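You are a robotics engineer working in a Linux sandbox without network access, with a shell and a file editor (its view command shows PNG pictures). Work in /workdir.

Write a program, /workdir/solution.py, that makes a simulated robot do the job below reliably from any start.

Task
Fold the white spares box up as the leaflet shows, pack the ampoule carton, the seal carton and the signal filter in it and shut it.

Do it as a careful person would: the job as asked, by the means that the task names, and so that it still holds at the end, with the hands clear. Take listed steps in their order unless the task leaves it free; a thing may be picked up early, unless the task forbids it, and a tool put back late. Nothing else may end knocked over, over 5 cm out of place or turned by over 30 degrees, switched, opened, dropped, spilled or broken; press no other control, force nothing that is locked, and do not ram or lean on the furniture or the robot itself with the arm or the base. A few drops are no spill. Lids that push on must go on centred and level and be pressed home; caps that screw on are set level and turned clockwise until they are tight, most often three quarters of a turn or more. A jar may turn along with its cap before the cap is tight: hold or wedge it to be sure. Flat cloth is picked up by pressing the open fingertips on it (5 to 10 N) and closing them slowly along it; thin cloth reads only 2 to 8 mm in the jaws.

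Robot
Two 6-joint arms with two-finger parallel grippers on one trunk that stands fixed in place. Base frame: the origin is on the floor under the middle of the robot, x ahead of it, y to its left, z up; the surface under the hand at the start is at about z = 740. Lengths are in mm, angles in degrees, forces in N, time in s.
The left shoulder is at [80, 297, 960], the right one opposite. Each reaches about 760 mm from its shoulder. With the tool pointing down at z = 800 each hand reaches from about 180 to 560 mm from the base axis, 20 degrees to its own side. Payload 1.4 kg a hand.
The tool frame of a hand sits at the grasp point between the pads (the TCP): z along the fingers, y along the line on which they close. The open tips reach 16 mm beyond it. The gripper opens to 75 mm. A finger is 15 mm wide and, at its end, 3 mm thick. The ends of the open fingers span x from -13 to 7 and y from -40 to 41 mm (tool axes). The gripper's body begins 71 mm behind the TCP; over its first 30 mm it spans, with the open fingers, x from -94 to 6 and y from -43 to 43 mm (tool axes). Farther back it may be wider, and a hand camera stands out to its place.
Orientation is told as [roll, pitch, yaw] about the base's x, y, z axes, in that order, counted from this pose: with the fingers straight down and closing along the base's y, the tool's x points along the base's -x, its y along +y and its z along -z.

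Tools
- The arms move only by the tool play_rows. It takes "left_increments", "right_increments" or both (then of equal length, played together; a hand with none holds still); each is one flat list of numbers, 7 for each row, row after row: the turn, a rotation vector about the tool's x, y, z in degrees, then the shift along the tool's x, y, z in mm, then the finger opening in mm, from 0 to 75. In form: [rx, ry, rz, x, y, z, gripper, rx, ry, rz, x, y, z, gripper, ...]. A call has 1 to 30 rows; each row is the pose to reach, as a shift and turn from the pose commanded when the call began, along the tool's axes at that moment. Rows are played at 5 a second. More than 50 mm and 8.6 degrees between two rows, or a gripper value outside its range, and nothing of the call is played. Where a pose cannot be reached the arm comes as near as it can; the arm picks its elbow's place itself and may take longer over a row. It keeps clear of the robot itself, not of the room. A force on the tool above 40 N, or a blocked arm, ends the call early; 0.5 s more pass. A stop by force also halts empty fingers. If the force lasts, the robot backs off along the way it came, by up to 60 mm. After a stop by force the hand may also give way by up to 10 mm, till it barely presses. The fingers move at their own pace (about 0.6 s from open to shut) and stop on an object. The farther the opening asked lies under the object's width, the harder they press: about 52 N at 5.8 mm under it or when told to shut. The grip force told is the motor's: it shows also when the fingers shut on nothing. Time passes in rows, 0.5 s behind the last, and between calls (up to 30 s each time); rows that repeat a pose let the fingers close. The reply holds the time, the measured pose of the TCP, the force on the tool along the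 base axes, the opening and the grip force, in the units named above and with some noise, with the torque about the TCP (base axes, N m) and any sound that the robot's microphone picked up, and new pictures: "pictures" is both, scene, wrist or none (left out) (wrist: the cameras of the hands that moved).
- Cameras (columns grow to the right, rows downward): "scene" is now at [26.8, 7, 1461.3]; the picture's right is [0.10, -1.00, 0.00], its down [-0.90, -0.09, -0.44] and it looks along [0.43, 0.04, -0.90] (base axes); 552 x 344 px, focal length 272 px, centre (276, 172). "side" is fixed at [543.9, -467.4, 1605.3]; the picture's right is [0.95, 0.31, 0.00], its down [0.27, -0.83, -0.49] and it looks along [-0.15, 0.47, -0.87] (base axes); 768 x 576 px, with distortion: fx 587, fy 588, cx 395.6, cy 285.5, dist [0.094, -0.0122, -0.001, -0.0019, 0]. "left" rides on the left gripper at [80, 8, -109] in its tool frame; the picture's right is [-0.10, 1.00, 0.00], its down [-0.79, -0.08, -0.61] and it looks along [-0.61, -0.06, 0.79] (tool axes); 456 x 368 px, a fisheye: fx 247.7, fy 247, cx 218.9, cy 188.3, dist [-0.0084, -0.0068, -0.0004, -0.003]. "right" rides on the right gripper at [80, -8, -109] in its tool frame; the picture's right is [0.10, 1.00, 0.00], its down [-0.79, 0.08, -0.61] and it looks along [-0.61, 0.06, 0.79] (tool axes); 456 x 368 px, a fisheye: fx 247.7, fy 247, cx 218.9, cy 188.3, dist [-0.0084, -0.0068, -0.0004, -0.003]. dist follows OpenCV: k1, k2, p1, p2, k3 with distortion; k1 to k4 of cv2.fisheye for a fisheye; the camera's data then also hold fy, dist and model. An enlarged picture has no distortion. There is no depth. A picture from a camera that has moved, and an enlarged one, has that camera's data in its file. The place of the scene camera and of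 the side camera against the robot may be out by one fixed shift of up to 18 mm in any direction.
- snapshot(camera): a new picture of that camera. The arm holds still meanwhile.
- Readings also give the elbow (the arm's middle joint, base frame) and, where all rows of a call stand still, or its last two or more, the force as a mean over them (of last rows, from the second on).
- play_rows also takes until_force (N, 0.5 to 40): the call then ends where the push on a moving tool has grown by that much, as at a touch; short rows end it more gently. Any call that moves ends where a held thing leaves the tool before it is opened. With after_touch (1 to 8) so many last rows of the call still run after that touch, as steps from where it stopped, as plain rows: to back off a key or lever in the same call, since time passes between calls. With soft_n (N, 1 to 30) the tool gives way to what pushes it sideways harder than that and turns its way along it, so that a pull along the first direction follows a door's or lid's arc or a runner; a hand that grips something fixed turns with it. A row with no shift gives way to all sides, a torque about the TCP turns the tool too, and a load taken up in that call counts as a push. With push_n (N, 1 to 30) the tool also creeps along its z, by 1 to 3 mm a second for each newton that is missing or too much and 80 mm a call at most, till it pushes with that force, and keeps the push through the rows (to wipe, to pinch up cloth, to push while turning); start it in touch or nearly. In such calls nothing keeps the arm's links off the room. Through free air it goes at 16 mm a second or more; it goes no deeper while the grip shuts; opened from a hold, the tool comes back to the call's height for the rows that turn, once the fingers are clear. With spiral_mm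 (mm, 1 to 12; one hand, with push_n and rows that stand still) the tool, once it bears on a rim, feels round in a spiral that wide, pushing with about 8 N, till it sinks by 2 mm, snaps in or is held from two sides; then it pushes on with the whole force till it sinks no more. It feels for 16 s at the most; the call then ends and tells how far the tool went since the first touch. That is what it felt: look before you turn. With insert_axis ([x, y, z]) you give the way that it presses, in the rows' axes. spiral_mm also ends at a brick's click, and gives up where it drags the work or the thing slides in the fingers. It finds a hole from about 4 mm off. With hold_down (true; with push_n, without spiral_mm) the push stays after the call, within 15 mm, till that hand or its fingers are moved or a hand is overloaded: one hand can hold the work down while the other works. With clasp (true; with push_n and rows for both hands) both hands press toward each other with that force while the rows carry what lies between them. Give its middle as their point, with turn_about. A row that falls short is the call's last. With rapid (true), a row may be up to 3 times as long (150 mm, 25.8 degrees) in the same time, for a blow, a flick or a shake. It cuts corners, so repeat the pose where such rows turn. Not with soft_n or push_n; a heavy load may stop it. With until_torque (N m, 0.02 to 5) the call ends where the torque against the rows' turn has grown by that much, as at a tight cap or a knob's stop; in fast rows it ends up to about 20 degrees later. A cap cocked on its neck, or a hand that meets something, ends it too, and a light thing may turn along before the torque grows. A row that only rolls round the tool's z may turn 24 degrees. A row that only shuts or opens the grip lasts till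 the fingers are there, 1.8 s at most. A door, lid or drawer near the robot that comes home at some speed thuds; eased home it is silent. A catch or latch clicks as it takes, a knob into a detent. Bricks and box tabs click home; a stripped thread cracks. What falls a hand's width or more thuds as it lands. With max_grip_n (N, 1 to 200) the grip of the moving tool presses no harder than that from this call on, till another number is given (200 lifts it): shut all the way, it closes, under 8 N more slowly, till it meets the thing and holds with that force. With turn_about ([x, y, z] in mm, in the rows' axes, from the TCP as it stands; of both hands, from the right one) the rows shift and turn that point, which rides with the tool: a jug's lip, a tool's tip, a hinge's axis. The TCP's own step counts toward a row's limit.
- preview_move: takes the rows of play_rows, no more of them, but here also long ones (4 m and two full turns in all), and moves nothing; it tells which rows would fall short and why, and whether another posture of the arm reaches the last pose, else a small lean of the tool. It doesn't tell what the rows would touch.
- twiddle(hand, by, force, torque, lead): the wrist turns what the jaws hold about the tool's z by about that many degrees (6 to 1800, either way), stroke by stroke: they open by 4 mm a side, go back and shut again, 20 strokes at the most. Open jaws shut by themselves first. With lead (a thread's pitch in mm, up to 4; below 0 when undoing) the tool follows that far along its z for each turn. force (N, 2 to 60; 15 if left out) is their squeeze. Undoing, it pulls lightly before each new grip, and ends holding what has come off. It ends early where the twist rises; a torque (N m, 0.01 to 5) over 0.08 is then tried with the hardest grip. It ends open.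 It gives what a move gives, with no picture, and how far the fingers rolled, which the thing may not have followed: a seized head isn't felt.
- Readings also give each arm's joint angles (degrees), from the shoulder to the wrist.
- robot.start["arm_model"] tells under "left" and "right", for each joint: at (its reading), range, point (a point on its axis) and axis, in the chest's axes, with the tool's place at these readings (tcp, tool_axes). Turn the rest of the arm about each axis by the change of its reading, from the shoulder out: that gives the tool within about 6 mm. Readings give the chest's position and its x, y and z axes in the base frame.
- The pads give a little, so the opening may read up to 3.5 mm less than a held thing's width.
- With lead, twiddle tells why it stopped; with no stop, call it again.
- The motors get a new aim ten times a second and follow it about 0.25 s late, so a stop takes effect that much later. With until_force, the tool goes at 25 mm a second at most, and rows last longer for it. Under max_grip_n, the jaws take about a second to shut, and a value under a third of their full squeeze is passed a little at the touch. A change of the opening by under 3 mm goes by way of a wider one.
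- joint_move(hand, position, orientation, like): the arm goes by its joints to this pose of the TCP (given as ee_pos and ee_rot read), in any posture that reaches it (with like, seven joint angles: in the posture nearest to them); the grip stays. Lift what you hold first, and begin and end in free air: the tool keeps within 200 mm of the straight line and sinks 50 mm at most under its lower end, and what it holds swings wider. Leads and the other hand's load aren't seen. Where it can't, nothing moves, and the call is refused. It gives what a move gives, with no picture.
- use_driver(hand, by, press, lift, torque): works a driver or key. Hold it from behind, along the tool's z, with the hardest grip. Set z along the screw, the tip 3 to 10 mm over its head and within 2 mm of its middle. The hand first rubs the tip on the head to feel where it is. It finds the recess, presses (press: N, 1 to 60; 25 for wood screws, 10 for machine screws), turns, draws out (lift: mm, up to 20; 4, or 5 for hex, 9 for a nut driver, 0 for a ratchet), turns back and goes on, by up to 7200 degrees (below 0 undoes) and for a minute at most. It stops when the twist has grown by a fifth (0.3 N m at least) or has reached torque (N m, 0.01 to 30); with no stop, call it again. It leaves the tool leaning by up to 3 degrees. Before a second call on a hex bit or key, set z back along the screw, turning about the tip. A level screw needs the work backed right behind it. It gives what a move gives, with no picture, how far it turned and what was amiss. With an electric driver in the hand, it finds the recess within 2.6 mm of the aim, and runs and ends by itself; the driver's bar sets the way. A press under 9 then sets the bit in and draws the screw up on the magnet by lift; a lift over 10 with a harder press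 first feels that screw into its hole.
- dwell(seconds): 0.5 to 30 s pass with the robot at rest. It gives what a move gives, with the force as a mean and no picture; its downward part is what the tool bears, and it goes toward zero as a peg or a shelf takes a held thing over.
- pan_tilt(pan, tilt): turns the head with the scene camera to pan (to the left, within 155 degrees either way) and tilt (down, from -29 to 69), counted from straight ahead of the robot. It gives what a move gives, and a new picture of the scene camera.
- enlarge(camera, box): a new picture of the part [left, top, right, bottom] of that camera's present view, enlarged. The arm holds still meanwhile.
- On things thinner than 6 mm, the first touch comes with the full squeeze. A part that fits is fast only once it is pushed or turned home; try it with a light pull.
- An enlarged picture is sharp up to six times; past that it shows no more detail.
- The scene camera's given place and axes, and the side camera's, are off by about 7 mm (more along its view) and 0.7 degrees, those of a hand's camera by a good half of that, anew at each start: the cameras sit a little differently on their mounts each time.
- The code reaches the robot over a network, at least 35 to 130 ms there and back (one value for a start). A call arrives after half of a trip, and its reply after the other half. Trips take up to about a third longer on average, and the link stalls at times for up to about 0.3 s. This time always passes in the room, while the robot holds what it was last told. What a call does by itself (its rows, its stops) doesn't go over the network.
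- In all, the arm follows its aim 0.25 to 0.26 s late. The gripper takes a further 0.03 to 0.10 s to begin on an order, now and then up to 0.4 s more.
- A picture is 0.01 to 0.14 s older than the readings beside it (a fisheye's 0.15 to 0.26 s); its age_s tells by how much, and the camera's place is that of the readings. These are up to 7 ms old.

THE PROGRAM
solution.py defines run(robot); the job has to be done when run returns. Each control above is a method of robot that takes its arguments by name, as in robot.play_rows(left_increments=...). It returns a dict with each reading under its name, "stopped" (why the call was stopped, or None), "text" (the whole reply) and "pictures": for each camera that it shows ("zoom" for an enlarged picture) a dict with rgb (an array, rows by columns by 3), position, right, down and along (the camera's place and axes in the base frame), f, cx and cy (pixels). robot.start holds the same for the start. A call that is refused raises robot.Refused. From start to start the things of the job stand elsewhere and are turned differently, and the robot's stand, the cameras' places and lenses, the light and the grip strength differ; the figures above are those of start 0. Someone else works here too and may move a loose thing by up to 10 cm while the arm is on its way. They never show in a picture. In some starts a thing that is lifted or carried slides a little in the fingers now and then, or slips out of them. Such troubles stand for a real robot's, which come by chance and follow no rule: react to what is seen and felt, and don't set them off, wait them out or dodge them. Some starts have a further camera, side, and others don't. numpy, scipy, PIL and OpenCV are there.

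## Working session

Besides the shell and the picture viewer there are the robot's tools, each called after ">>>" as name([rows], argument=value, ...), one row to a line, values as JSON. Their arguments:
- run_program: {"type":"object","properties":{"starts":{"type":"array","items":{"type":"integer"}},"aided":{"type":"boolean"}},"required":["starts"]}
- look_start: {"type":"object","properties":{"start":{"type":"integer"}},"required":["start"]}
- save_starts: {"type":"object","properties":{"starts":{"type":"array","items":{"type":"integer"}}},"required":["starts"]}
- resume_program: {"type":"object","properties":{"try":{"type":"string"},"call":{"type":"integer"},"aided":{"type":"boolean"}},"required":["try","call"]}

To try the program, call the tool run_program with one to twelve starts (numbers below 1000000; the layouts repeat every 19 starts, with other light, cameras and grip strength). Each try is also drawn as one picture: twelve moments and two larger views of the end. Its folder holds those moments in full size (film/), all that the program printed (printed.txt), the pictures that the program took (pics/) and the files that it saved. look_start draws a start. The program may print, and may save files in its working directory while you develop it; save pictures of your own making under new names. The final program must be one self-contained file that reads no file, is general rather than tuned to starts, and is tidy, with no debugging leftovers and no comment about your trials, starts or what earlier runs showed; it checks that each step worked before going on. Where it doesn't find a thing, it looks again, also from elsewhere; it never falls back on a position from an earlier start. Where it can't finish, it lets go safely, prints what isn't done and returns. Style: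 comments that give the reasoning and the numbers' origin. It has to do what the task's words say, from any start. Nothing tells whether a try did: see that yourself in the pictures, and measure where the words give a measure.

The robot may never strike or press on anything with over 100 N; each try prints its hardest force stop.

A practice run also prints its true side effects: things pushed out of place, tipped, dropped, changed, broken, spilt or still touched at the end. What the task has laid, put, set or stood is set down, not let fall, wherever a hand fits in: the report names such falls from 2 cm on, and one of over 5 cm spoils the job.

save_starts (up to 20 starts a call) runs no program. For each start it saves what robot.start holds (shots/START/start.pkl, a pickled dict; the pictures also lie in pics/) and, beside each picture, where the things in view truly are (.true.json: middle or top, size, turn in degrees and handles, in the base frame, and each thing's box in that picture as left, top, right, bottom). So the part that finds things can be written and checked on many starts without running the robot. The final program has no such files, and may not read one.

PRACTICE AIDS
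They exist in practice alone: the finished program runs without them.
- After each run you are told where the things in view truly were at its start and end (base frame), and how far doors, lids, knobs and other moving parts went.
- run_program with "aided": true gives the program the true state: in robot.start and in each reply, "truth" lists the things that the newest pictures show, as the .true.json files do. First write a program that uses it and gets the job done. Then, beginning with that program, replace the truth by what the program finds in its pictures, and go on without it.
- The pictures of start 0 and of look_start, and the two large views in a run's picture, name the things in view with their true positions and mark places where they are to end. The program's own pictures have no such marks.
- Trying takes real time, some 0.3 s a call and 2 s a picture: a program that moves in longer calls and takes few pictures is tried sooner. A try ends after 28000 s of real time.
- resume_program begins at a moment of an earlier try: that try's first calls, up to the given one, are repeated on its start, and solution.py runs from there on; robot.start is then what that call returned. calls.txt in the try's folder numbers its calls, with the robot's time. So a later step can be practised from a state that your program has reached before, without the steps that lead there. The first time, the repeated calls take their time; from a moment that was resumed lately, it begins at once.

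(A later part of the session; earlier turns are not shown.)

```bash
cd /workdir; awk '$2>800 && $2<1145' runs/077_start135/calls.txt | grep -v -E "snapshot|dwell" | awk '{printf "%s:%s:%s ", $1,$2,substr($4,1,4)} END {print ""}' | fold -w 200; cat src/move.py | grep -v '# DEV$'
```

```text
441:804.3:play 445:805.5:enla 446:808.8:play 447:810.6:play 448:812.3:play 452:813.5:enla 453:819.4:play 454:824.1:play 458:825.3:enla 459:827.5:play 460:830.9:play 461:833.0:play 462:834.4:play 463:8
35.8:play 464:837.7:play 465:841.3:play 466:843.1:play 470:844.2:enla 471:848.0:play 472:849.1:play 473:850.5:play 474:851.6:play 475:852.8:play 476:853.9:play 477:855.1:play 478:856.3:play 479:857.4:
play 480:858.6:play 481:860.0:play 482:861.4:play 483:862.8:play 484:864.1:play 485:864.9:play 486:865.6:play 488:879.9:play 489:881.7:play 493:883.0:enla 494:895.0:play 495:898.4:play 499:899.6:enla 
500:903.3:play 501:904.9:play 502:906.8:play 506:908.0:enla 507:918.2:play 511:919.4:enla 512:922.7:play 513:923.7:play 514:925.6:play 518:926.9:enla 519:933.3:play 523:934.5:enla 524:938.0:play 525:9
39.0:play 526:940.9:play 530:942.1:enla 531:948.8:play 535:950.0:enla 536:953.9:play 537:954.8:play 538:956.6:play 542:957.8:enla 543:964.7:play 547:965.9:enla 548:969.5:play 549:970.7:play 550:972.5:
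play 554:973.7:enla 555:978.6:play 556:980.5:play 557:984.9:play 558:986.1:play 559:987.9:play 560:992.0:play 562:993.1:enla 563:1003.5:play 564:1007.7:play 568:1008.9:enla 569:1012.3:play 570:1013.5:
play 571:1015.5:play 575:1016.7:enla 576:1024.9:play 580:1026.1:enla 581:1029.6:play 582:1030.6:play 583:1032.3:play 587:1033.5:enla 588:1041.1:play 592:1042.3:enla 593:1046.1:play 594:1047.2:play 595
:1048.9:play 599:1050.2:enla 600:1058.2:play 604:1059.5:enla 605:1062.9:play 606:1063.8:play 607:1065.6:play 611:1066.8:enla 612:1074.8:play 616:1076.0:enla 617:1079.4:play 618:1080.4:play 619:1082.3:
play 623:1083.5:enla 624:1089.2:play 625:1092.7:play 626:1094.5:play 627:1098.1:play 631:1099.3:enla 632:1104.0:play 633:1105.9:play 634:1109.8:play 635:1111.0:play 636:1111.8:join 637:1113.9:play 638
:1117.9:play 639:1119.5:play 640:1120.2:play 641:1121.0:join 642:1122.5:play 643:1125.9:play 645:1127.0:enla 646:1138.3:play 647:1141.7:play 651:1142.9:enla 


# ---------------------------------------------------------------- moving the box and the items about
HOME = (365.0, -70.0)       # of the base, with the lid to the left: here both hands reach both ends of the blank
SIDES = ['side-', 'side+']


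class Mover(Sight):
    def attempt(self, action, done, loose={}, tries=4):
        """Repeat an action till it has worked. After trouble the hands stand clear and the box is found anew."""
        reason = 'it did not come out right'
        for failures in range(tries):
            if done():
                return
            self.wary = min(8 * failures, 16)
            try:
                action()
            except Trouble as trouble:
                reason = str(trouble)
                self.stand_clear()
                self.search(loose)
        if not done():
            raise Trouble(reason)

    def press(self, arm, pose):
        """Set the fingertips down and then take up the pose's push."""
        self.fly(arm, pose.raised(15))
        self.rig.must(arm, *[pose.but(push=part * pose.push) for part in (0, 0, 0.3, 0.65, 1)], speed=60)

    def release(self, arm):
        self.rig.must(arm, arm.goal.raised(3), arm.goal.raised(90))

    def slide(self, arm, start, end):
        """Press on a thing and draw it along: the pads grip it better (0.55) than the table does (0.35)."""
        self.press(arm, start)
        drag = 0.35 * abs(start.push[2]) * unit(end.p - start.p)
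        self.rig.must(arm, start.but(push=start.push + drag), end.but(push=end.push + drag), end, speed=60)
        self.release(arm)

    def roomiest(self, poses, options, least=-np.inf, enough=30):
        """Of the options, the first whose poses have enough room, or else the one with most, and that room."""
        choice = None
        for option in options:
            room = enough
            for stance in poses(*option):
                room = min(room, self.room(*stance))
                if room <= least:
                    break
            else:
                least, choice = room, option
                if room >= enough:
                    break
        return choice, least

    # -- the box
    def fits(self, box):
        """By how much (mm) the box would be on the table and clear of the leaflet and the loose items."""
        edges = box.edges()[::2]
        corners = [self.around.on_table(p) + 10 for p in box.footing()]
        return min(self.around.off_leaflet(edges), *corners, *[apart(edges, item.outline()) for item in self.items.values()])

    def arrange(self, poses, options=((),), at_home=False, turned=0):
        """Bring the box to where the hands have room for poses(box, *option), and return that option."""
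        slides = 0
        for _ in range(5):
            option, room = self.roomiest(partial(poses, self.box), options)
            fine = room > self.wary and self.fits(self.box) > -5
            # Only a box with a side to hold it by can be turned, and only if a hand has room at that side.
            turnable, flip = any(self.box.angle[side] > 70 for side in SIDES) and slides < 2, self.box.flip
            origin = Box(HOME[0], flip * HOME[1], 90 - (90 - turned) * flip, self.box.angle) if turnable else self.box
            if fine and (not at_home or self.box.distance(origin) < 45):
                return option
            moves = grid((90, 10), (90, 15), (15 * turnable, 7.5))
            costs = 0.08 * np.linalg.norm(moves * [1, 1, 4], axis=1)        # in mm of room; a degree is worth 4 mm
            score, target, enough = -np.inf, None, 15 + self.wary
            for cost, move in sorted(zip(costs, map(tuple, moves))):
                if score + cost >= enough:
                    break
                box = origin.moved(*move)
                room = min(enough, self.fits(box) + self.wary)
                if room > score + cost:
                    room = min(room, self.roomiest(partial(poses, box), options, score + cost, enough)[1])
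                    if room > score + cost + 1e-6:
                        score, target = room - cost, box
            if self.box.distance(target) < (30 if fine else 8):
                return option
            slides += not self.move_box(target)
        option, room = self.roomiest(partial(poses, self.box), options)
        if room < -10:
            raise Trouble('the box could not be brought within reach')
        return option

    def move_box(self, target):
        """Draw the box to another place: by a side if one stands, else by pressing on the base. Tells whether by a side."""
        def by_side(box, side, v, turned):
            return Pose(box(101.5 * np.sign(PANELS[side][1][0]), v, 38), tool_axes(-UP, turned * box.R[:, 1]), 45)

        def by_base(box, u):
            return touching(box(u, 40, CARD), DOWN, 75, push=-12 * UP)

        rig, ends = self.rig, (self.box, target)
        sides = [side for side in SIDES if self.box.angle[side] > 70]
        way, room = self.roomiest(lambda arm, *how: [(arm, by_side(box, *how).raised(up)) for box in ends for up in (0, 50)],
                                  list(product(rig.arms, sides, (-20,) if self.box.angle['back'] > 20 else (20, -20), (-1, 1))))
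        if room < -3:
            way, room = self.roomiest(lambda arm, u: [(arm, by_base(box, u)) for box in ends], list(product(rig.arms, (0, -40, 40))))
        arm, *how = way
        self.watch(rig.other(arm), max(ends, key=lambda box: -arm.side * box.o[1])(0, 20, 0))
        if len(how) == 1:
            self.slide(arm, *[by_base(box, *how).but(p=by_base(self.box, *how).p + box.o - self.box.o) for box in ends])
            target = self.box.moved(*(target.o - self.box.o)[:2], 0)
        else:
            self.fly(arm, by_side(self.box, *how).raised(50))
            self.look(arm)
            start, end = by_side(self.box, *how), by_side(target, *how)
            rig.must(arm, start, start.but(gap=0))
            rig.must(arm, end.but(gap=0).raised(2), end.but(gap=0), speed=80, spin=20)
            rig.must(arm, end, end, end.raised(70))
            target.angle[how[0]] = np.clip(target.angle[how[0]], 80, 91)      # the pads have drawn it upright
        self.box = target
        self.look(arm)
        return len(how) > 1

    # -- the items
    def packed(self, item, clear=-5):
        """Whether an item lies between the box's walls, this far from those that wings and flap come down along."""
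        u, v, _ = self.box.local(item.outline()).T
        return self.box.angle['front'] > 70 and abs(u).max() < 100 - clear and -73 + clear < v.min() and v.max() < 83

    def others(self, name):
        return [item.outline() for item in self.items.values() if item.name != name]

    @staticmethod
    def grip_of(item, turned, gap=75):
        """The hand over an item's middle, closing on its long sides, the tips 4 mm above what it lies on."""
        return Pose(item.p + (20 - item.height / 2) * UP, tool_axes(-UP, turned * np.array([cos(item.yaw), sin(item.yaw), 0])), gap)

    def draw_near(self, item):
        """An item that upright fingers have no room at is drawn to a better place by leaning ones.

        They press on a carton's top. The filter holds to the table better than to them, so they rake it from behind.
        """
        def drawing(arm, tilt, p):
            """Under a hand that leans by over 40 degrees the camera would meet things, so there it is turned aside."""
            out = unit((item.p - arm.points[0]) * [1, 1, 0])
            aside = arm.side * np.cross(UP, out)
            R = tool_axes(sin(tilt) * out - cos(tilt) * UP, -out if tilt <= 40 else aside)
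            if not raked(tilt):
                return touching(p + item.height / 2 * UP, R, 0, push=-7 * UP)
            behind = ((item.outline() - item.p) @ out).max() + 8 + 18 * sin(tilt)
            return touching(p + behind * out + (8 - item.height / 2) * UP, R, 0.5 * np.ptp(item.outline() @ aside) * (tilt <= 40))

        def raked(tilt):
            return item.name == 'signal filter' and tilt > 0

        (arm, tilt), room = self.roomiest(lambda arm, tilt: [(arm, drawing(arm, tilt, item.p).raised(up)) for up in (0, 40)],
                                          [(arm, tilt) for tilt in (*range(10, 66, 5), 0, -10, -20) for arm in self.rig.arms], enough=15)
        if room < -20:
            raise Trouble('the %s is out of reach' % item.name)
        self.park(self.rig.other(arm))
        self.fly(arm, drawing(arm, tilt, item.p).but(gap=75).raised(45))
        before, item = item, self.spot(arm, item.name) or self.locate(item.name)
        if np.linalg.norm(item.p - before.p) > 20:      # it has been moved, and the way to reach it has to be chosen anew
            return

        def merit(p):
            there = replace(item, p=p)
            swept = np.r_[item.outline(), there.outline()]
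            clear = [apart(swept, thing) for thing in self.others(item.name) + [self.box.edges()]]
            reach = self.roomiest(lambda turned: [(arm, self.grip_of(there, turned).raised(60))], [(1,), (-1,)])[1]
            return (min(*clear, self.around.off_leaflet(there.outline()), 15)
                    + min(reach, self.around.on_table(p) - 50, self.room(arm, drawing(arm, tilt, p)), 30)
                    - 0.03 * np.linalg.norm(p - item.p))

        # Off a rake it would slip sideways, unless that is drawn nearly straight back.
        home = unit((arm.points[0] - item.p) * [1, 1, 0])
        goal = max((item.p + rv(turn * UP) @ home * (far + 120)
                    for turn, far in grid((25, 12.5) if raked(tilt) else (180, 12), (90, 15))), key=merit)
        beyond = 20 * raked(tilt) * unit(goal - item.p)     # a raked item trails the fingertips
        self.slide(arm, drawing(arm, tilt, item.p), drawing(arm, tilt, goal + beyond))
        self.items[item.name] = replace(item, p=goal)
        self.locate(item.name)

    def carrying_height(self, name, a, b):
        """15 mm of air under a held item, so that it cannot fall far. Over things 25: it may slide 16 mm down in the fingers."""
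        top = self.top_between(a, b, but=name)
        return top + ITEM_HEIGHT + (25 if top > TABLE else 15)

    def carry(self, arm, name, pose):
        """Bring a held item to a pose, round the leaflet's corner and nowhere higher than it must be. Tells whether it got there."""
        ways, bulk = arm.ways(arm.goal, pose, 11), np.r_[HAND, grid((50, 25), (35, 35), (0, 1))]
        for way in ways:
            while self.around.off_leaflet(way.p + bulk @ way.R.T) < 15:
                way.p = way.p - 10 * self.around.R[:, 0]
        legs = [(ends, self.carrying_height(name, ends[0].p, ends[1].p)) for ends in zip([arm.goal] + ways, ways + [pose])]
        path = [arm.eased(end.but(gap=0).raised(height - end.p[2])) for ends, height in legs for end in ends]
        return self.rig.go(arm, *path, pose, speed=110, laden=True)

    def transfer(self, name, places):
        """Take an item up and set it down at the first of these places that the hand has room for."""
        rig, item, width = self.rig, self.items[name], ITEMS[name][1]

        def at(thing):
            return lambda arm, turned: [(arm, self.grip_of(thing, turned).raised(up)) for up in (0, 60)]

        for _ in range(3):      # till the hand is over it: it may have been moved
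            grips = [way for way in product(rig.arms, (1, -1)) if self.roomiest(at(item), [way])[1] > 0]
            options = [(*way, place, turned) for place in places for way in grips for turned in (1, -1)]
            way, room = self.roomiest(lambda arm, first, place, second: at(item)(arm, first) + at(place)(arm, second), options, enough=6)
            if room < -6:
                return self.draw_near(item)
            arm, first, place, second = way
            self.park(rig.other(arm))
            self.fly(arm, self.grip_of(item, first).raised(60))
            before, item = item, self.spot(arm, name) or (item if self.packed(item) else None)     # in the box the hand shades it
            if item is None:
                raise Trouble('the %s is not where it was' % name)
            item.yaw = before.yaw + (item.yaw - before.yaw + 90) % 180 - 90
            if np.linalg.norm(item.p - before.p) < 20 and abs(item.yaw - before.yaw) < 20:
                break
        free = all(apart(item.outline(48 - width / 2), thing) > 0 for thing in self.others(name)) and not self.packed(item)
        grip = self.grip_of(item, first, 75 if free else width + 22)
        rig.must(arm, grip.raised(25), grip.raised(12), speed=80)
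        rig.settle(arm)
        rig.must(arm, grip, grip, speed=50)
        rig.must(arm, grip.but(gap=0), grip.but(gap=0), max_grip_n=30)
        if not ITEM_HEIGHT - 5 < arm.gap < width + 5:
            raise Trouble('the %s was missed' % name)
        held, down = arm.gap, self.grip_of(place, second, 0).raised(-2)      # a little too low, so that the soft arm touches down
        arm.trim = np.zeros(3)
        if not self.carry(arm, name, down.raised(12)) and arm.gap > held - 8:       # it must not be let go up here
            place, down = item, grip.but(gap=0).raised(-2)
            rig.travel(arm, down.raised(12), self.carrying_height(name, arm.p, down.p))
        if arm.gap < held - 8:
            self.fallen.add(name)
            item.p[:2] = arm.p[:2]
            raise Trouble('the %s slipped out' % name)
        rig.settle(arm)
        rig.must(arm, down, down, speed=40)
        self.items[name] = place
        opened = down.but(gap=held + 10)
        rig.must(arm, opened, opened, opened.raised(60), opened.raised(65).but(gap=75), opened.raised(65).but(gap=75), max_grip_n=200)
        if self.spot(arm, name) is None:
            self.locate(name)

    def bring(self, name, places, done):
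        """Move an item till done(item) holds. After trouble, a slip above all, it is looked for anew."""
        for _ in range(8):
            if done(self.items[name]):
                return
            try:
                self.transfer(name, places())
            except Trouble as trouble:
                self.stand_clear()
                self.search({})
                self.locate(name)
        if not done(self.items[name]):
            raise Trouble('the %s could not be moved' % name)

    def clear_table(self):
        """Lay the items aside that the blank or a hand would sweep over: from 255 mm before the base to 370 behind it.

        As far as there is room they all go before it. From behind they would have to be carried high over the raised lid.
        """
        flip, z = self.box.flip, TABLE + ITEM_HEIGHT / 2

        def aside(end, item, margin=0):
            return (end * (flip * item.outline()[:, 1] - HOME[1])).min() > margin + (370 if end > 0 else 255)

        def free(arm, spots):
            return [spot for spot in spots if all(apart(spot.outline(18), thing) > 12 for thing in self.others(spot.name))
                    and min(map(self.around.on_table, spot.outline())) > 25
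                    and self.roomiest(lambda turned: [(arm, self.grip_of(spot, turned).raised(up)) for up in (0, 60)], [(1,), (-1,)], 6)[0]]

        def places(name, end):
            """Those next to the robot first, to leave room. The last are on the blank, where one hand can pass an item to the other."""
            arm, item = self.rig.arms[end * flip < 0], self.items[name]
            spots = [Item(name, np.array([x, arm.side * y, z]), yaw)
                     for x in range(270, 531, 20) for y in range(365, 566, 20) for yaw in (90, 0)]
            spots = free(arm, [spot for spot in spots if aside(end, spot, 12) and apart(spot.outline(20), self.box.edges()) > 20])
            spots.sort(key=lambda spot: spot.outline()[:, 0].max() + 0.3 * np.linalg.norm(spot.p - item.p))
            return spots and spots + free(arm, [Item(name, np.array([x, 0, z + CARD]), yaw)
                                                for x in (350, 380, 320, 410) for yaw in (0, 90)])

        for name in ITEMS:
            self.locate(name)
        # A far one is drawn through the near ones' places.
        for name in sorted(ITEMS, key=lambda name: (flip * self.items[name].p[1] > 0, self.items[name].p[0])):
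            end = -1 if aside(-1, self.items[name]) or places(name, -1) else 1
            self.bring(name, partial(places, name, end), partial(aside, end))
```

```bash
cd /workdir; cat src/dev.py; cat mont.py; ls runs/077_start135/pics | grep -E "scene|zoom" | grep png | tr '\n' ' '
```

```text
# ---------------------------------------------------------------- DEV
import pickle, base64
np.set_printoptions(precision=1, suppress=True, linewidth=220)
def log(*a):
    with open('log.txt', 'a') as f: print(*a, file=f)
LONG = {'side-':'left side','side+':'right side','front ear-':'left front ear','front ear+':'right front ear','back ear-':'left back ear','back ear+':'right back ear','front':'front wall','top':'wall top','inner':'inner wall','back':'back wall','lid':'lid','wing-':'left lid wing','wing+':'right lid wing','flap':'lid flap'}
SHORT = {k: k.replace('front ear','fe').replace('back ear','be').replace('side','s').replace('wing','w').replace('front','fw').replace('inner','iw').replace('back','bw').replace('flap','fl') for k in LONG}
class Count:
    misses = []; last = {}; clock = 0; truth = {}; pics = 0
    def __init__(s, robot, n=0): s._r = robot; s.n = n
    def __getattr__(s, k):
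        f = getattr(s._r, k)
        if k in ('start', 'Refused'): return f
        def call(**kw):
            s.n += 1; r = f(**kw); Count.clock = r.get('clock', Count.clock)
            Count.truth = {t['name'].replace('white spares box ', ''): t for t in r.get('truth') or []} or Count.truth
            for l in r['text'].split('\n'):
                if l and not l.startswith(('clock', 'left_', 'right_', 'chest', 'head', 'stops so far', 'left joints', 'right joints', 'taken', 'waited')) and 'of its own' not in l: log('    >', k, l[:200])
            return r
        return call
def T(names=None):
    t = Count.truth; b = t.get('white spares box')
    return ' '.join('%s=%.0f' % (SHORT[k], t[v]['now']) for k, v in LONG.items() if v in t and (k in names if names else abs(t[v]['now']) >= 1)) + (' | %d %d %d y%d t%d' % (*b['centre'], b['yaw'], b['tilt']) if b else '')
def state(job, tag, arm, astride, name):
    log(name, tag, 't%.0f' % Count.clock, np.array(astride.measured(arm)), 'N %.0f Fe %.0f' % (arm.force[2], arm.force @ astride.inward), 'g', arm.gap, arm.grip, 'lag %.0f' % np.linalg.norm(arm.sent[0] - arm.told[0]), T([name]).split(' y')[0][:-4])
def hand(job, tag, arm, at=TIP):
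    log(tag, arm.name[0], 't%.0f' % Count.clock, job.box.local(arm.point(at)), 'F', arm.force @ job.box.R, 'g', arm.gap, arm.grip, T())
def draw(view, box, S=2):
    im = view.rgb[..., ::-1].copy(); im[view.hidden > 0] = im[view.hidden > 0] // 2 + np.uint8([40, 0, 0])
    im = cv2.resize(im, None, fx=S, fy=S, interpolation=cv2.INTER_CUBIC)
    _, _, px, n, _ = visible_edges(view, box)
    if len(px):
        ok = steps(view, px, n, 1)[1].max(1) > STEP
        for p, o in zip(px, ok): cv2.circle(im, tuple(np.round(((p + .5) * S - .5) * 16).astype(int).tolist()), 16, (0, 200, 0) if o else (0, 0, 255), -1, cv2.LINE_AA, 4)
    return im
def noted(item):
    t = Count.truth.get(item.name); log('  item', item.name, item.p[:2], item.yaw, 't%.0f' % Count.clock, t and ('TRUE', t['centre'], t['yaw'], t['tilt']))
def keep(job, views, loose):
    with open('views.pkl', 'ab') as f:
        pickle.dump((Count.pics + 1, job.rig.robot.n, [{**{k: x for k, x in v.__dict__.items() if k not in ('level', 'rgb', 'hidden')}, 'hidden': cv2.imencode('.png', v.hidden)[1]} for v in views], job.box.__dict__, dict(loose), {k: Count.truth[v]['now'] for k, v in LONG.items() if v in Count.truth}, Count.truth.get('white spares box')), f)
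def seen(b, views):
    Count.pics += 1
    ims = [draw(v, b) for v in views]; ims = [cv2.resize(i, (i.shape[1] * 600 // i.shape[0], 600), interpolation=cv2.INTER_AREA) for i in ims]
    cv2.imwrite('fit%03d.jpg' % Count.pics, np.hstack(ims))
    log('  look%d' % Count.pics, *['%d/%d' % support(v, b, reach=1) for v in views], b.o - [0, 0, TABLE], 'y%.1f' % b.yaw, ' '.join('%s=%.0f' % (SHORT[k], a) for k, a in b.angle.items() if abs(a) >= 1), '  TRUE', T())
def zoom(job, P, w=110, cam='scene'):
    c = job.rig.robot.snapshot(camera=cam)['pictures'][cam]; v = View(c); (u, r), w = v.project(np.array(P, float)), 2 * w * c['f'] / np.linalg.norm(P - v.p)
    job.rig.robot.enlarge(camera=cam, box=[int(u - w), int(r - w * .62), int(u + w), int(r + w * .62)]); job.rig.call('dwell', seconds=.5)
def plain(o):
    if isinstance(o, (list, tuple)): return type(o)(plain(x) for x in o)
    if isinstance(o, dict): return {k: plain(x) for k, x in o.items()}
    if type(o).__name__ in globals() and isinstance(globals()[type(o).__name__], type) and hasattr(o, '__dict__'):
        return {'__c': type(o).__name__, **{k: plain(x) for k, x in o.__dict__.items() if k != 'robot' and not isinstance(x, Count)}}
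    return o
def unplain(o):
    if isinstance(o, (list, tuple)): return type(o)(unplain(x) for x in o)
    if isinstance(o, dict):
        d = {k: unplain(x) for k, x in o.items() if k != '__c'}
        if '__c' not in o: return d
        x = object.__new__(globals()[o['__c']]); x.__dict__.update(d); return x
    return o
def mark(job, name):
    with open('mark_%s.pkl' % name, 'wb') as f: pickle.dump(dict(n=job.rig.robot.n, t=Count.clock, job=plain(job)), f)
    log('MARK', name, job.rig.robot.n, Count.clock)
STAGES = 'prepare raise_sides turn_ears_in roll_front raise_back fold_lid pack shut'.split()
def run(robot):
    import traceback
    robot = Count(robot); skip = None
    if RESUME:
        skip, d = min([(r[0], pickle.loads(base64.b64decode(r[1]))) for r in RESUME], key=lambda r: abs(r[1]['t'] - robot.start['clock']))
        robot.n = d['n']; job = unplain(d['job']); job.rig.robot = robot; job.wary = 0; job.fallen = set()
        if abs(robot.start['clock'] - d.get('t', robot.start['clock'])) > 1.5:
            for a in job.rig.arms: a.read(robot.start); a.sent, a.in_step, a.goal = a.told, False, Pose(a.p, a.R, a.gap)
    else: job = Job(robot)
    try:
        for f in STAGES:
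            if skip and f != skip: continue
            if not skip: mark(job, f)
            skip = None
            getattr(job, f)()
            if f in LAST.split(','): break
        mark(job, 'end')
    except Exception as e:
        log(traceback.format_exc()[-900:]); print('FAILED', f, repr(e)[:100])
    with suppress(Trouble): job.stand_clear()
    if job.box: job.scene_view(job.box(0, 0, 30), 420)
    log('END', 't%.0f' % Count.clock, T())
    if QUIET:
        job.rig.call('pan_tilt', pan=150, tilt=-29)
        for a in job.rig.arms: job.rig.travel(a, Pose(np.array([120, a.side * 640., 1000]), tool_axes([0, a.side, -.1], UP), 75), 0)
import sys,glob,cv2,numpy as np
# usage: mont.py pattern cols [scale] [from] [to]  (of the newest run)
d=sorted(glob.glob('runs/*'),key=lambda s:(int(s.split('/')[1].split('_')[0]),s))[-1]
pat=sys.argv[1]
fs=sorted(glob.glob(pat if pat.startswith('runs') else d+'/'+pat)); cols=int(sys.argv[2]); sc=float(sys.argv[3]) if len(sys.argv)>3 else 1
if len(sys.argv)>4: fs=eval('fs['+sys.argv[4]+']') if ':' in sys.argv[4] else [fs[int(i)] for i in sys.argv[4].split(',')]
ims=[]
for f in fs:
    im=cv2.imread(f); h=int(344*sc); im=cv2.resize(im,(int(im.shape[1]*h/im.shape[0]),h),interpolation=cv2.INTER_AREA if sc<1 else cv2.INTER_CUBIC)
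    cv2.putText(im,f.split('/')[-1][:-4],(3,14),0,0.5,(0,0,255),1); ims.append(im)
w=max(i.shape[1] for i in ims); ims=[np.pad(i,((0,0),(0,w-i.shape[1]),(0,0))) for i in ims]
while len(ims)%cols: ims.append(ims[0]*0)
cv2.imwrite('pics/a.png',np.vstack([np.hstack(ims[i:i+cols]) for i in range(0,len(ims),cols)]))
000_scene.png 008_scene.png 009_scene.png 056_scene.png 057_zoom.png 103_scene.png 104_zoom.png 105_scene.png 106_zoom.png 107_scene.png 108_zoom.png 109_scene.png 110_zoom.png 177_zoom.png 189_zoom.png 202_zoom.png 218_zoom.png 225_zoom.png 235_zoom.png 245_zoom.png 250_zoom.png 258_zoom.png 264_zoom.png 276_zoom.png 287_zoom.png 305_zoom.png 327_zoom.png 337_zoom.png 347_zoom.png 354_zoom.png 361_zoom.png 369_zoom.png 378_zoom.png 383_zoom.png 392_zoom.png 402_zoom.png 411_zoom.png 416_zoom.png 425_zoom.png 433_zoom.png 440_zoom.png 447_zoom.png 459_zoom.png 486_zoom.png 492_zoom.png 499_zoom.png 506_zoom.png 518_zoom.png 542_zoom.png 548_zoom.png 555_zoom.png 561_zoom.png 568_zoom.png 573_zoom.png 580_zoom.png 585_zoom.png 592_zoom.png 597_zoom.png 605_zoom.png 612_scene.png 613_zoom.png 619_zoom.png 626_zoom.png 631_zoom.png 638_zoom.png 643_zoom.png 651_zoom.png 656_zoom.png 663_zoom.png 668_zoom.png 675_zoom.png 683_zoom.png 697_scene.png 698_zoom.png 704_zoom.png 711_zoom.png 716_zoom.png 723_zoom.png 728_zoom.png 736_zoom.png 741_zoom.png 748_zoom.png 753_zoom.png 760_zoom.png 768_zoom.png 778_scene.png 779_zoom.png 785_zoom.png 792_zoom.png 797_zoom.png 804_zoom.png 809_zoom.png 817_zoom.png 822_zoom.png 829_zoom.png 834_zoom.png 841_zoom.png 848_scene.png 849_zoom.png 855_zoom.png 862_zoom.png 867_zoom.png 874_zoom.png 879_zoom.png 886_zoom.png 892_zoom.png 899_zoom.png 904_zoom.png 911_zoom.png 919_zoom.png 933_scene.png 934_zoom.png 
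```

```bash
cd /workdir; python3 mont.py 'runs/077_start135/pics/*_zoom.png' 4 0.8 '38:58'; cat t_w8.py | head -50; nproc; cat src/arm.py | grep -v '# DEV$' | head -220
```

```text
exec(open('/workdir/t_w6.py').read().split("if __name__")[0])
job=J(66); holder,arm=job.hands; print(job.around.foot,job.around.table[:,0].round().tolist(),[i.p.round() for i in job.items.values()])
for x,y,yaw in ((385,-70,7),(385,-70,15),(400,-70,15),(415,-85,15),(415,-85,22),(445,-115,22),(400,-100,7)):
    b=Box(x,y,yaw,job.box.angle).copy(back=38); n='wing+'
    for lift in (0,24):
        out=[parts(job,arm,taking(b,n,lift,s)) for s in (70,0)]+[parts(job,arm,lid_grip(b,n,a,lift),holding(b)) for a in (0,30,80,120,158)]
        print(x,y,yaw,lift,'fits %.0f'%job.fits(b),'hold %.0f'%job.room(holder,holding(b)),' '.join('%s %d'%o for o in out))
2


# ---------------------------------------------------------------- the arms
JOINTS = [0, 1, 3, 4, 5, 6]                         # the third of the seven readings is no joint
STIFFNESS = np.array([80.0, 80, 80, 12, 10, 10])    # N m/rad, from pressing on the table: command against reading
FLEX = np.array([0.03, 0.03, 0.05, 0.45, 0.5, 0.45])  # degrees per N m that a joint bends without its motor reading it
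TIP = np.array([0.0, 0.0, 16.0])                    # the fingers' end, in the tool frame
# What is unknown of an arm, and by how much: joint zeros, further flex under its own weight, shift and turn of its
# foot, shift and turn of its camera.
UNKNOWN = np.array([1, 1.5, 1, 4, 4, 4] + [0.01, 0.05, 0.1, 0.3, 0.4, 0.01] + [25, 25, 10, 0.5, 1.2, 1] + [4] * 3 + [0.5] * 3)
WORK = np.array([370.0, 0.0, TABLE])                # the foot's turn is counted about the middle of the work


@dataclass
class Pose:
    """Where a hand truly is to be, and the force that it is to exert there at the tool point `at`."""
    p: np.ndarray
    R: np.ndarray
    gap: float
    push: np.ndarray = field(default_factory=lambda: np.zeros(3))
    at: np.ndarray = field(default_factory=lambda: TIP)

    def but(self, **changes):
        return replace(self, **changes)

    def raised(self, height):
        return replace(self, p=self.p + height * UP, push=np.zeros(3))

    def rolled(self, angle):
        return replace(self, R=rv(angle * self.R[:, 2]) @ self.R)

    def toward(self, other, t):
        """Part of the way to another pose. The fingers go at once: they take small steps badly."""
        return Pose(self.p + t * (other.p - self.p), rv(t * to_rv(other.R @ self.R.T)) @ self.R, other.gap,
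                    self.push + t * (other.push - self.push), self.at + t * (other.at - self.at))


def touching(point, R, gap, at=TIP, push=(0, 0, 0)):
    """The pose that has the tool point `at` on this point."""
    at = np.array(at, float)
    return Pose(point - R @ at, R, gap, np.array(push, float), at)


def finger_points(gap, side):
    """Corners of one finger in the tool frame: 3 mm thick at its end, widening toward the gripper's body."""
    return np.array([(x, side * (gap / 2 + y), z) for x, y, z in [
        (6, 0, 16), (6, 3.5, 16), (-7, 0, 16), (-7, 3.5, 16), (6, 0, -70), (6, 24, -70), (-94, 0, -60), (-94, 22, -70)]])


def block(xs, ys, zs):
    return np.array([(x, y, z) for x in xs for y in ys for z in zs], float)


BODY = block((6, -94), (-63, 63), (-71, -160))      # as wide as the robot's own guard takes it to be
JAWS = block((6, -70), (-57, 57), (-20, -71))       # likewise
LENS = block((65, 95), (-23, 23), (-94, -124))
HAND = np.r_[BODY, JAWS, LENS]
PLATFORM = block((-200, 165), (-400, 400), (840,))      # the top of the robot's platform
# The robot's guard keeps this hull, of the body and the fingers as if open, up to 26 mm from this edge (x, z), as preview_move tells.
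GUARDED = np.vstack([BODY, *np.linspace(block((6, -7), (-44, 44), (16,)), block((6, -96), (-62, 62), (-67,)), 6)])
GUARDED_EDGE = np.array([150, 837])


class Arm:
    """One arm: its kinematics, its errors as the hand camera shows them, its readings and its aim."""

    def __init__(self, name, start):
        model, chest = start['arm_model'][name], np.array(start['chest position'])
        self.name, self.side = name, 1 if name == 'left' else -1
        self.q0, self.limits = np.array(model['at'])[JOINTS], np.array(model['range'])[JOINTS]
        self.points = np.array(model['point'])[JOINTS] + chest
        self.axes = np.array([unit(model['axis'][j]) for j in JOINTS])
        self.p0, self.R0 = model['tcp'] + chest, Rot.from_matrix(np.array(model['tool_axes']).T).as_matrix()
        self.skew = [np.cross(np.eye(3), axis) for axis in self.axes]
        # The arm lies in an upright plane; there its links are complex numbers (outward + i upward), the hand pointing down.
        centre = self.points[5] + self.axes[5] * ((self.points[4] - self.points[5]) @ self.axes[5])
        plane = np.cross(self.axes[1], UP) + 1j * UP
        self.wrist, self.shoulder = (centre - self.p0) @ self.R0, (self.points[1] - self.points[0]) @ plane
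        self.links = np.diff(np.r_[self.points[1:4], [centre]] @ plane) * [1, 1, -1j / np.exp(1j * np.angle(self.R0[:, 2] @ plane))]
        self.sense = np.sign([self.axes[0] @ UP, 1, 1, 1, self.axes[4] @ plane.real, self.axes[5] @ self.R0[:, 2]])
        self.zero = np.zeros(6)
        self.zero = self.q0 - self.solve(self.p0, self.R0)[0]
        self.error = np.zeros(len(UNKNOWN))
        self.read(start)
        self.sent = self.told                       # the commanded pose, in the robot's own reckoning
        self.goal, self.trim, self.in_step = Pose(self.p, self.R, 75), np.zeros(3), False
        view = View(start['pictures'][name])
        self.mount = (view.p - self.told[0]) @ self.told[1], self.told[1].T @ view.R

    def chain(self, q):
        """The tool's place and axes, and each joint's point and axis, at these joint angles."""
        R, t, points, axes = np.eye(3), np.zeros(3), [], []
        for K, axis, point, d in zip(self.skew, self.axes, self.points, np.radians(q - self.q0)):
            points.append(R @ point + t)
            axes.append(R @ axis)
            Q = np.eye(3) + np.sin(d) * K + (1 - np.cos(d)) * K @ K
            t, R = t + R @ (point - Q @ point), R @ Q
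        return R @ self.p0 + t, R @ self.R0, np.array(points), np.array(axes)

    def solve(self, p, R):
        """Joint angles for a pose, and by how much (mm) the wrist is within the reach of upper arm and forearm."""
        upper, fore, last = self.links
        wrist = p + R @ self.wrist - self.points[0]
        bearing = np.arctan2(wrist[1], wrist[0])
        out, across = np.array([np.cos(bearing), np.sin(bearing), 0]), np.array([-np.sin(bearing), np.cos(bearing), 0])
        pitch = np.arctan2(-R[:, 2] @ out, -R[2, 2])
        span = wrist @ out + 1j * wrist[2] - self.shoulder - last * np.exp(-1j * pitch)
        inner = np.arccos(np.clip((abs(span) ** 2 - abs(upper) ** 2 - abs(fore) ** 2) / (2 * abs(upper * fore)), -1, 1))
        elbow = inner + np.angle(fore / upper)
        shoulder = np.angle((upper + fore * np.exp(-1j * elbow)) / span)
        hinge = np.sin(pitch) * UP - np.cos(pitch) * out
        q = [bearing, shoulder, elbow, pitch - shoulder - elbow, np.arcsin(R[:, 2] @ across), np.arctan2(-hinge @ R[:, 1], hinge @ R[:, 0])]
        return self.sense * np.degrees(q) + self.zero, abs(upper) + abs(fore) - abs(span)

    def torques(self, q, force, at):
        """What a force on the tool point `at` does to the joints, and what the arm's own weight does (N m)."""
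        p, R, points, axes = self.chain(q)
        masses = [(1, (points[1] + points[2]) / 2, 15), (2, (points[2] + points[3]) / 2, 12), (3, points[4], 6),
                  (5, p + R @ [-30, 0, -100], 9)]   # last joint that bears it, place, weight in N: rough guesses do
        weight = sum(-cross(axes, place - points)[:, 2] * newtons * (np.arange(6) <= last) for last, place, newtons in masses)
        return cross(axes, p + R @ at - points) @ force / 1000, weight / 1000

    def truly(self, q, load, weight, error):
        """The tool's true pose at these readings."""
        p, R, _, _ = self.chain(q + error[:6] + error[6:12] * weight + FLEX * (weight + load))
        turn = rv(error[15:18])
        return WORK + turn @ (p - WORK) + error[12:15], turn @ R

    def camera(self, p, R, error):
        return p + R @ (self.mount[0] + error[18:21]), R @ rv(error[21:24]) @ self.mount[1]

    def joints(self, pose):
        """The joint command that brings about a pose and its push, and the reach that is left."""
        turn = rv(self.error[15:18])
        p = WORK + turn.T @ (pose.p - WORK - self.error[12:15])
        q, spare = self.solve(p, turn.T @ pose.R)
        load, weight = self.torques(q, -pose.push, pose.at)
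        return q - self.error[:6] - self.error[6:12] * weight - FLEX * (weight + load) - np.degrees(load / STIFFNESS), spare

    def overroll(self, pose, spare):
        """By how many degrees a pose lies beyond the wrist's roll, if that is to keep so many to spare."""
        roll = self.joints(pose)[0][5]
        return self.sense[5] * (roll - np.clip(roll, self.limits[5, 0] + spare, self.limits[5, 1] - spare))

    def forearm(self, pose):
        """Points on the arm's axis, from the elbow to the gripper, with the hand in this pose."""
        points = self.chain(self.joints(pose)[0])[2]
        return np.linspace(points[2:5], points[3:6], 8).reshape(-1, 3)

    def command(self, pose):
        """The pose to ask for, in the robot's own reckoning."""
        q = np.clip(self.joints(pose.but(p=pose.p + self.trim))[0], *(self.limits + [2, -2]).T)
        return Pose(*self.chain(q)[:2], pose.gap)

    def eased(self, pose):
        """High up or far out the hand cannot point straight down. This leans it outward, as far as it must."""
        axis = unit(np.cross(pose.p - self.points[0], UP))
        for lean in range(0, 40, 4):
            leaning = pose.but(R=rv(lean * axis) @ pose.R)
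            q, spare = self.joints(leaning)
            if q[3] < self.limits[3, 1] - 6 and spare > 5:
                return leaning
        return pose

    def off_foot(self, p, R):
        """By how much (mm) a commanded pose is clear of the arm's own foot. The guard keeps the hand 70 mm from its axis."""
        return np.linalg.norm((p + HAND @ R.T - self.points[0])[:, :2], axis=1).min() - 70

    def ways(self, start, end, count):
        """So many poses from one to another, round the arm's foot. The hand turns as its joints would, lest the wrist meet its stop."""
        (q0, _), (q1, _) = self.joints(start), self.joints(end)
        ways = [start.toward(end, t).but(R=self.truly(q0 + t * (q1 - q0), 0, 0, self.error)[1])
                for t in np.arange(1, count + 1) / (count + 1)]
        for way in ways:
            lacking = max(28 - self.off_foot(*self.chain(self.joints(way)[0])[:2]), 0)
            way.p = way.p + lacking * unit((way.p - self.points[0]) * [1, 1, 0])
        return ways

    def read(self, reply):
        key = self.name + '_'
        self.told = np.array(reply[key + 'ee_pos']), Rot.from_euler('xyz', reply[key + 'ee_rot'], degrees=True).as_matrix() @ DOWN
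        self.q = self.solve(*self.told)[0]
        self.force, self.gap, self.grip = np.array(reply[key + 'contact_force']), reply[key + 'finger_gap'], reply[key + 'grasp_force']
        self.load, self.weight = self.torques(self.q, self.force, np.zeros(3))
        self.load += self.chain(self.q)[3] @ reply[key + 'ft_torque']
        self.p, self.R = self.truly(self.q, self.load, self.weight, self.error)

    def point(self, at):
        return self.p + np.asarray(at, float) @ self.R.T

    def calibrate(self, sightings):
        """Fit the arm's errors to where its camera truly was: (joints, weight, place, axes, information) each."""
        # The model is good to about half a millimetre and 0.15 degrees, however good a picture is.
        floor = np.diag([0.5] * 3 + [0.15] * 3) ** 2
        scales = [np.linalg.cholesky(np.linalg.inv(np.linalg.inv(s[4] + 1e-3 * np.eye(6)) / 4 + floor)).T for s in sightings]

        def misses(error):
            out = [error / UNKNOWN]
            for (q, weight, p, R, _), scale in zip(sightings, scales):
                p1, R1 = self.camera(*self.truly(q, 0, weight, error), error)
                out.append(scale @ np.r_[p - p1, to_rv(R @ R1.T)])
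            return np.concatenate(out)

        self.error = least_squares(misses, self.error, loss='soft_l1', f_scale=2, x_scale=UNKNOWN, ftol=1e-3).x
        self.p, self.R = self.truly(self.q, self.load, self.weight, self.error)
        self.goal = Pose(self.p, self.R, self.goal.gap)

    def park(self):
        """Beside the table's near corner, out of the scene camera's view of it."""
        return Pose(np.array([250.0, 520 * self.side, 930]), DOWN, self.goal.gap)


class Rig:
    """The robot, moved by true poses."""

    def __init__(self, robot):
        self.robot, self.clicks = robot, 0
        self.arms = [Arm(name, robot.start) for name in ('left', 'right')]

    def call(self, control, **arguments):
```

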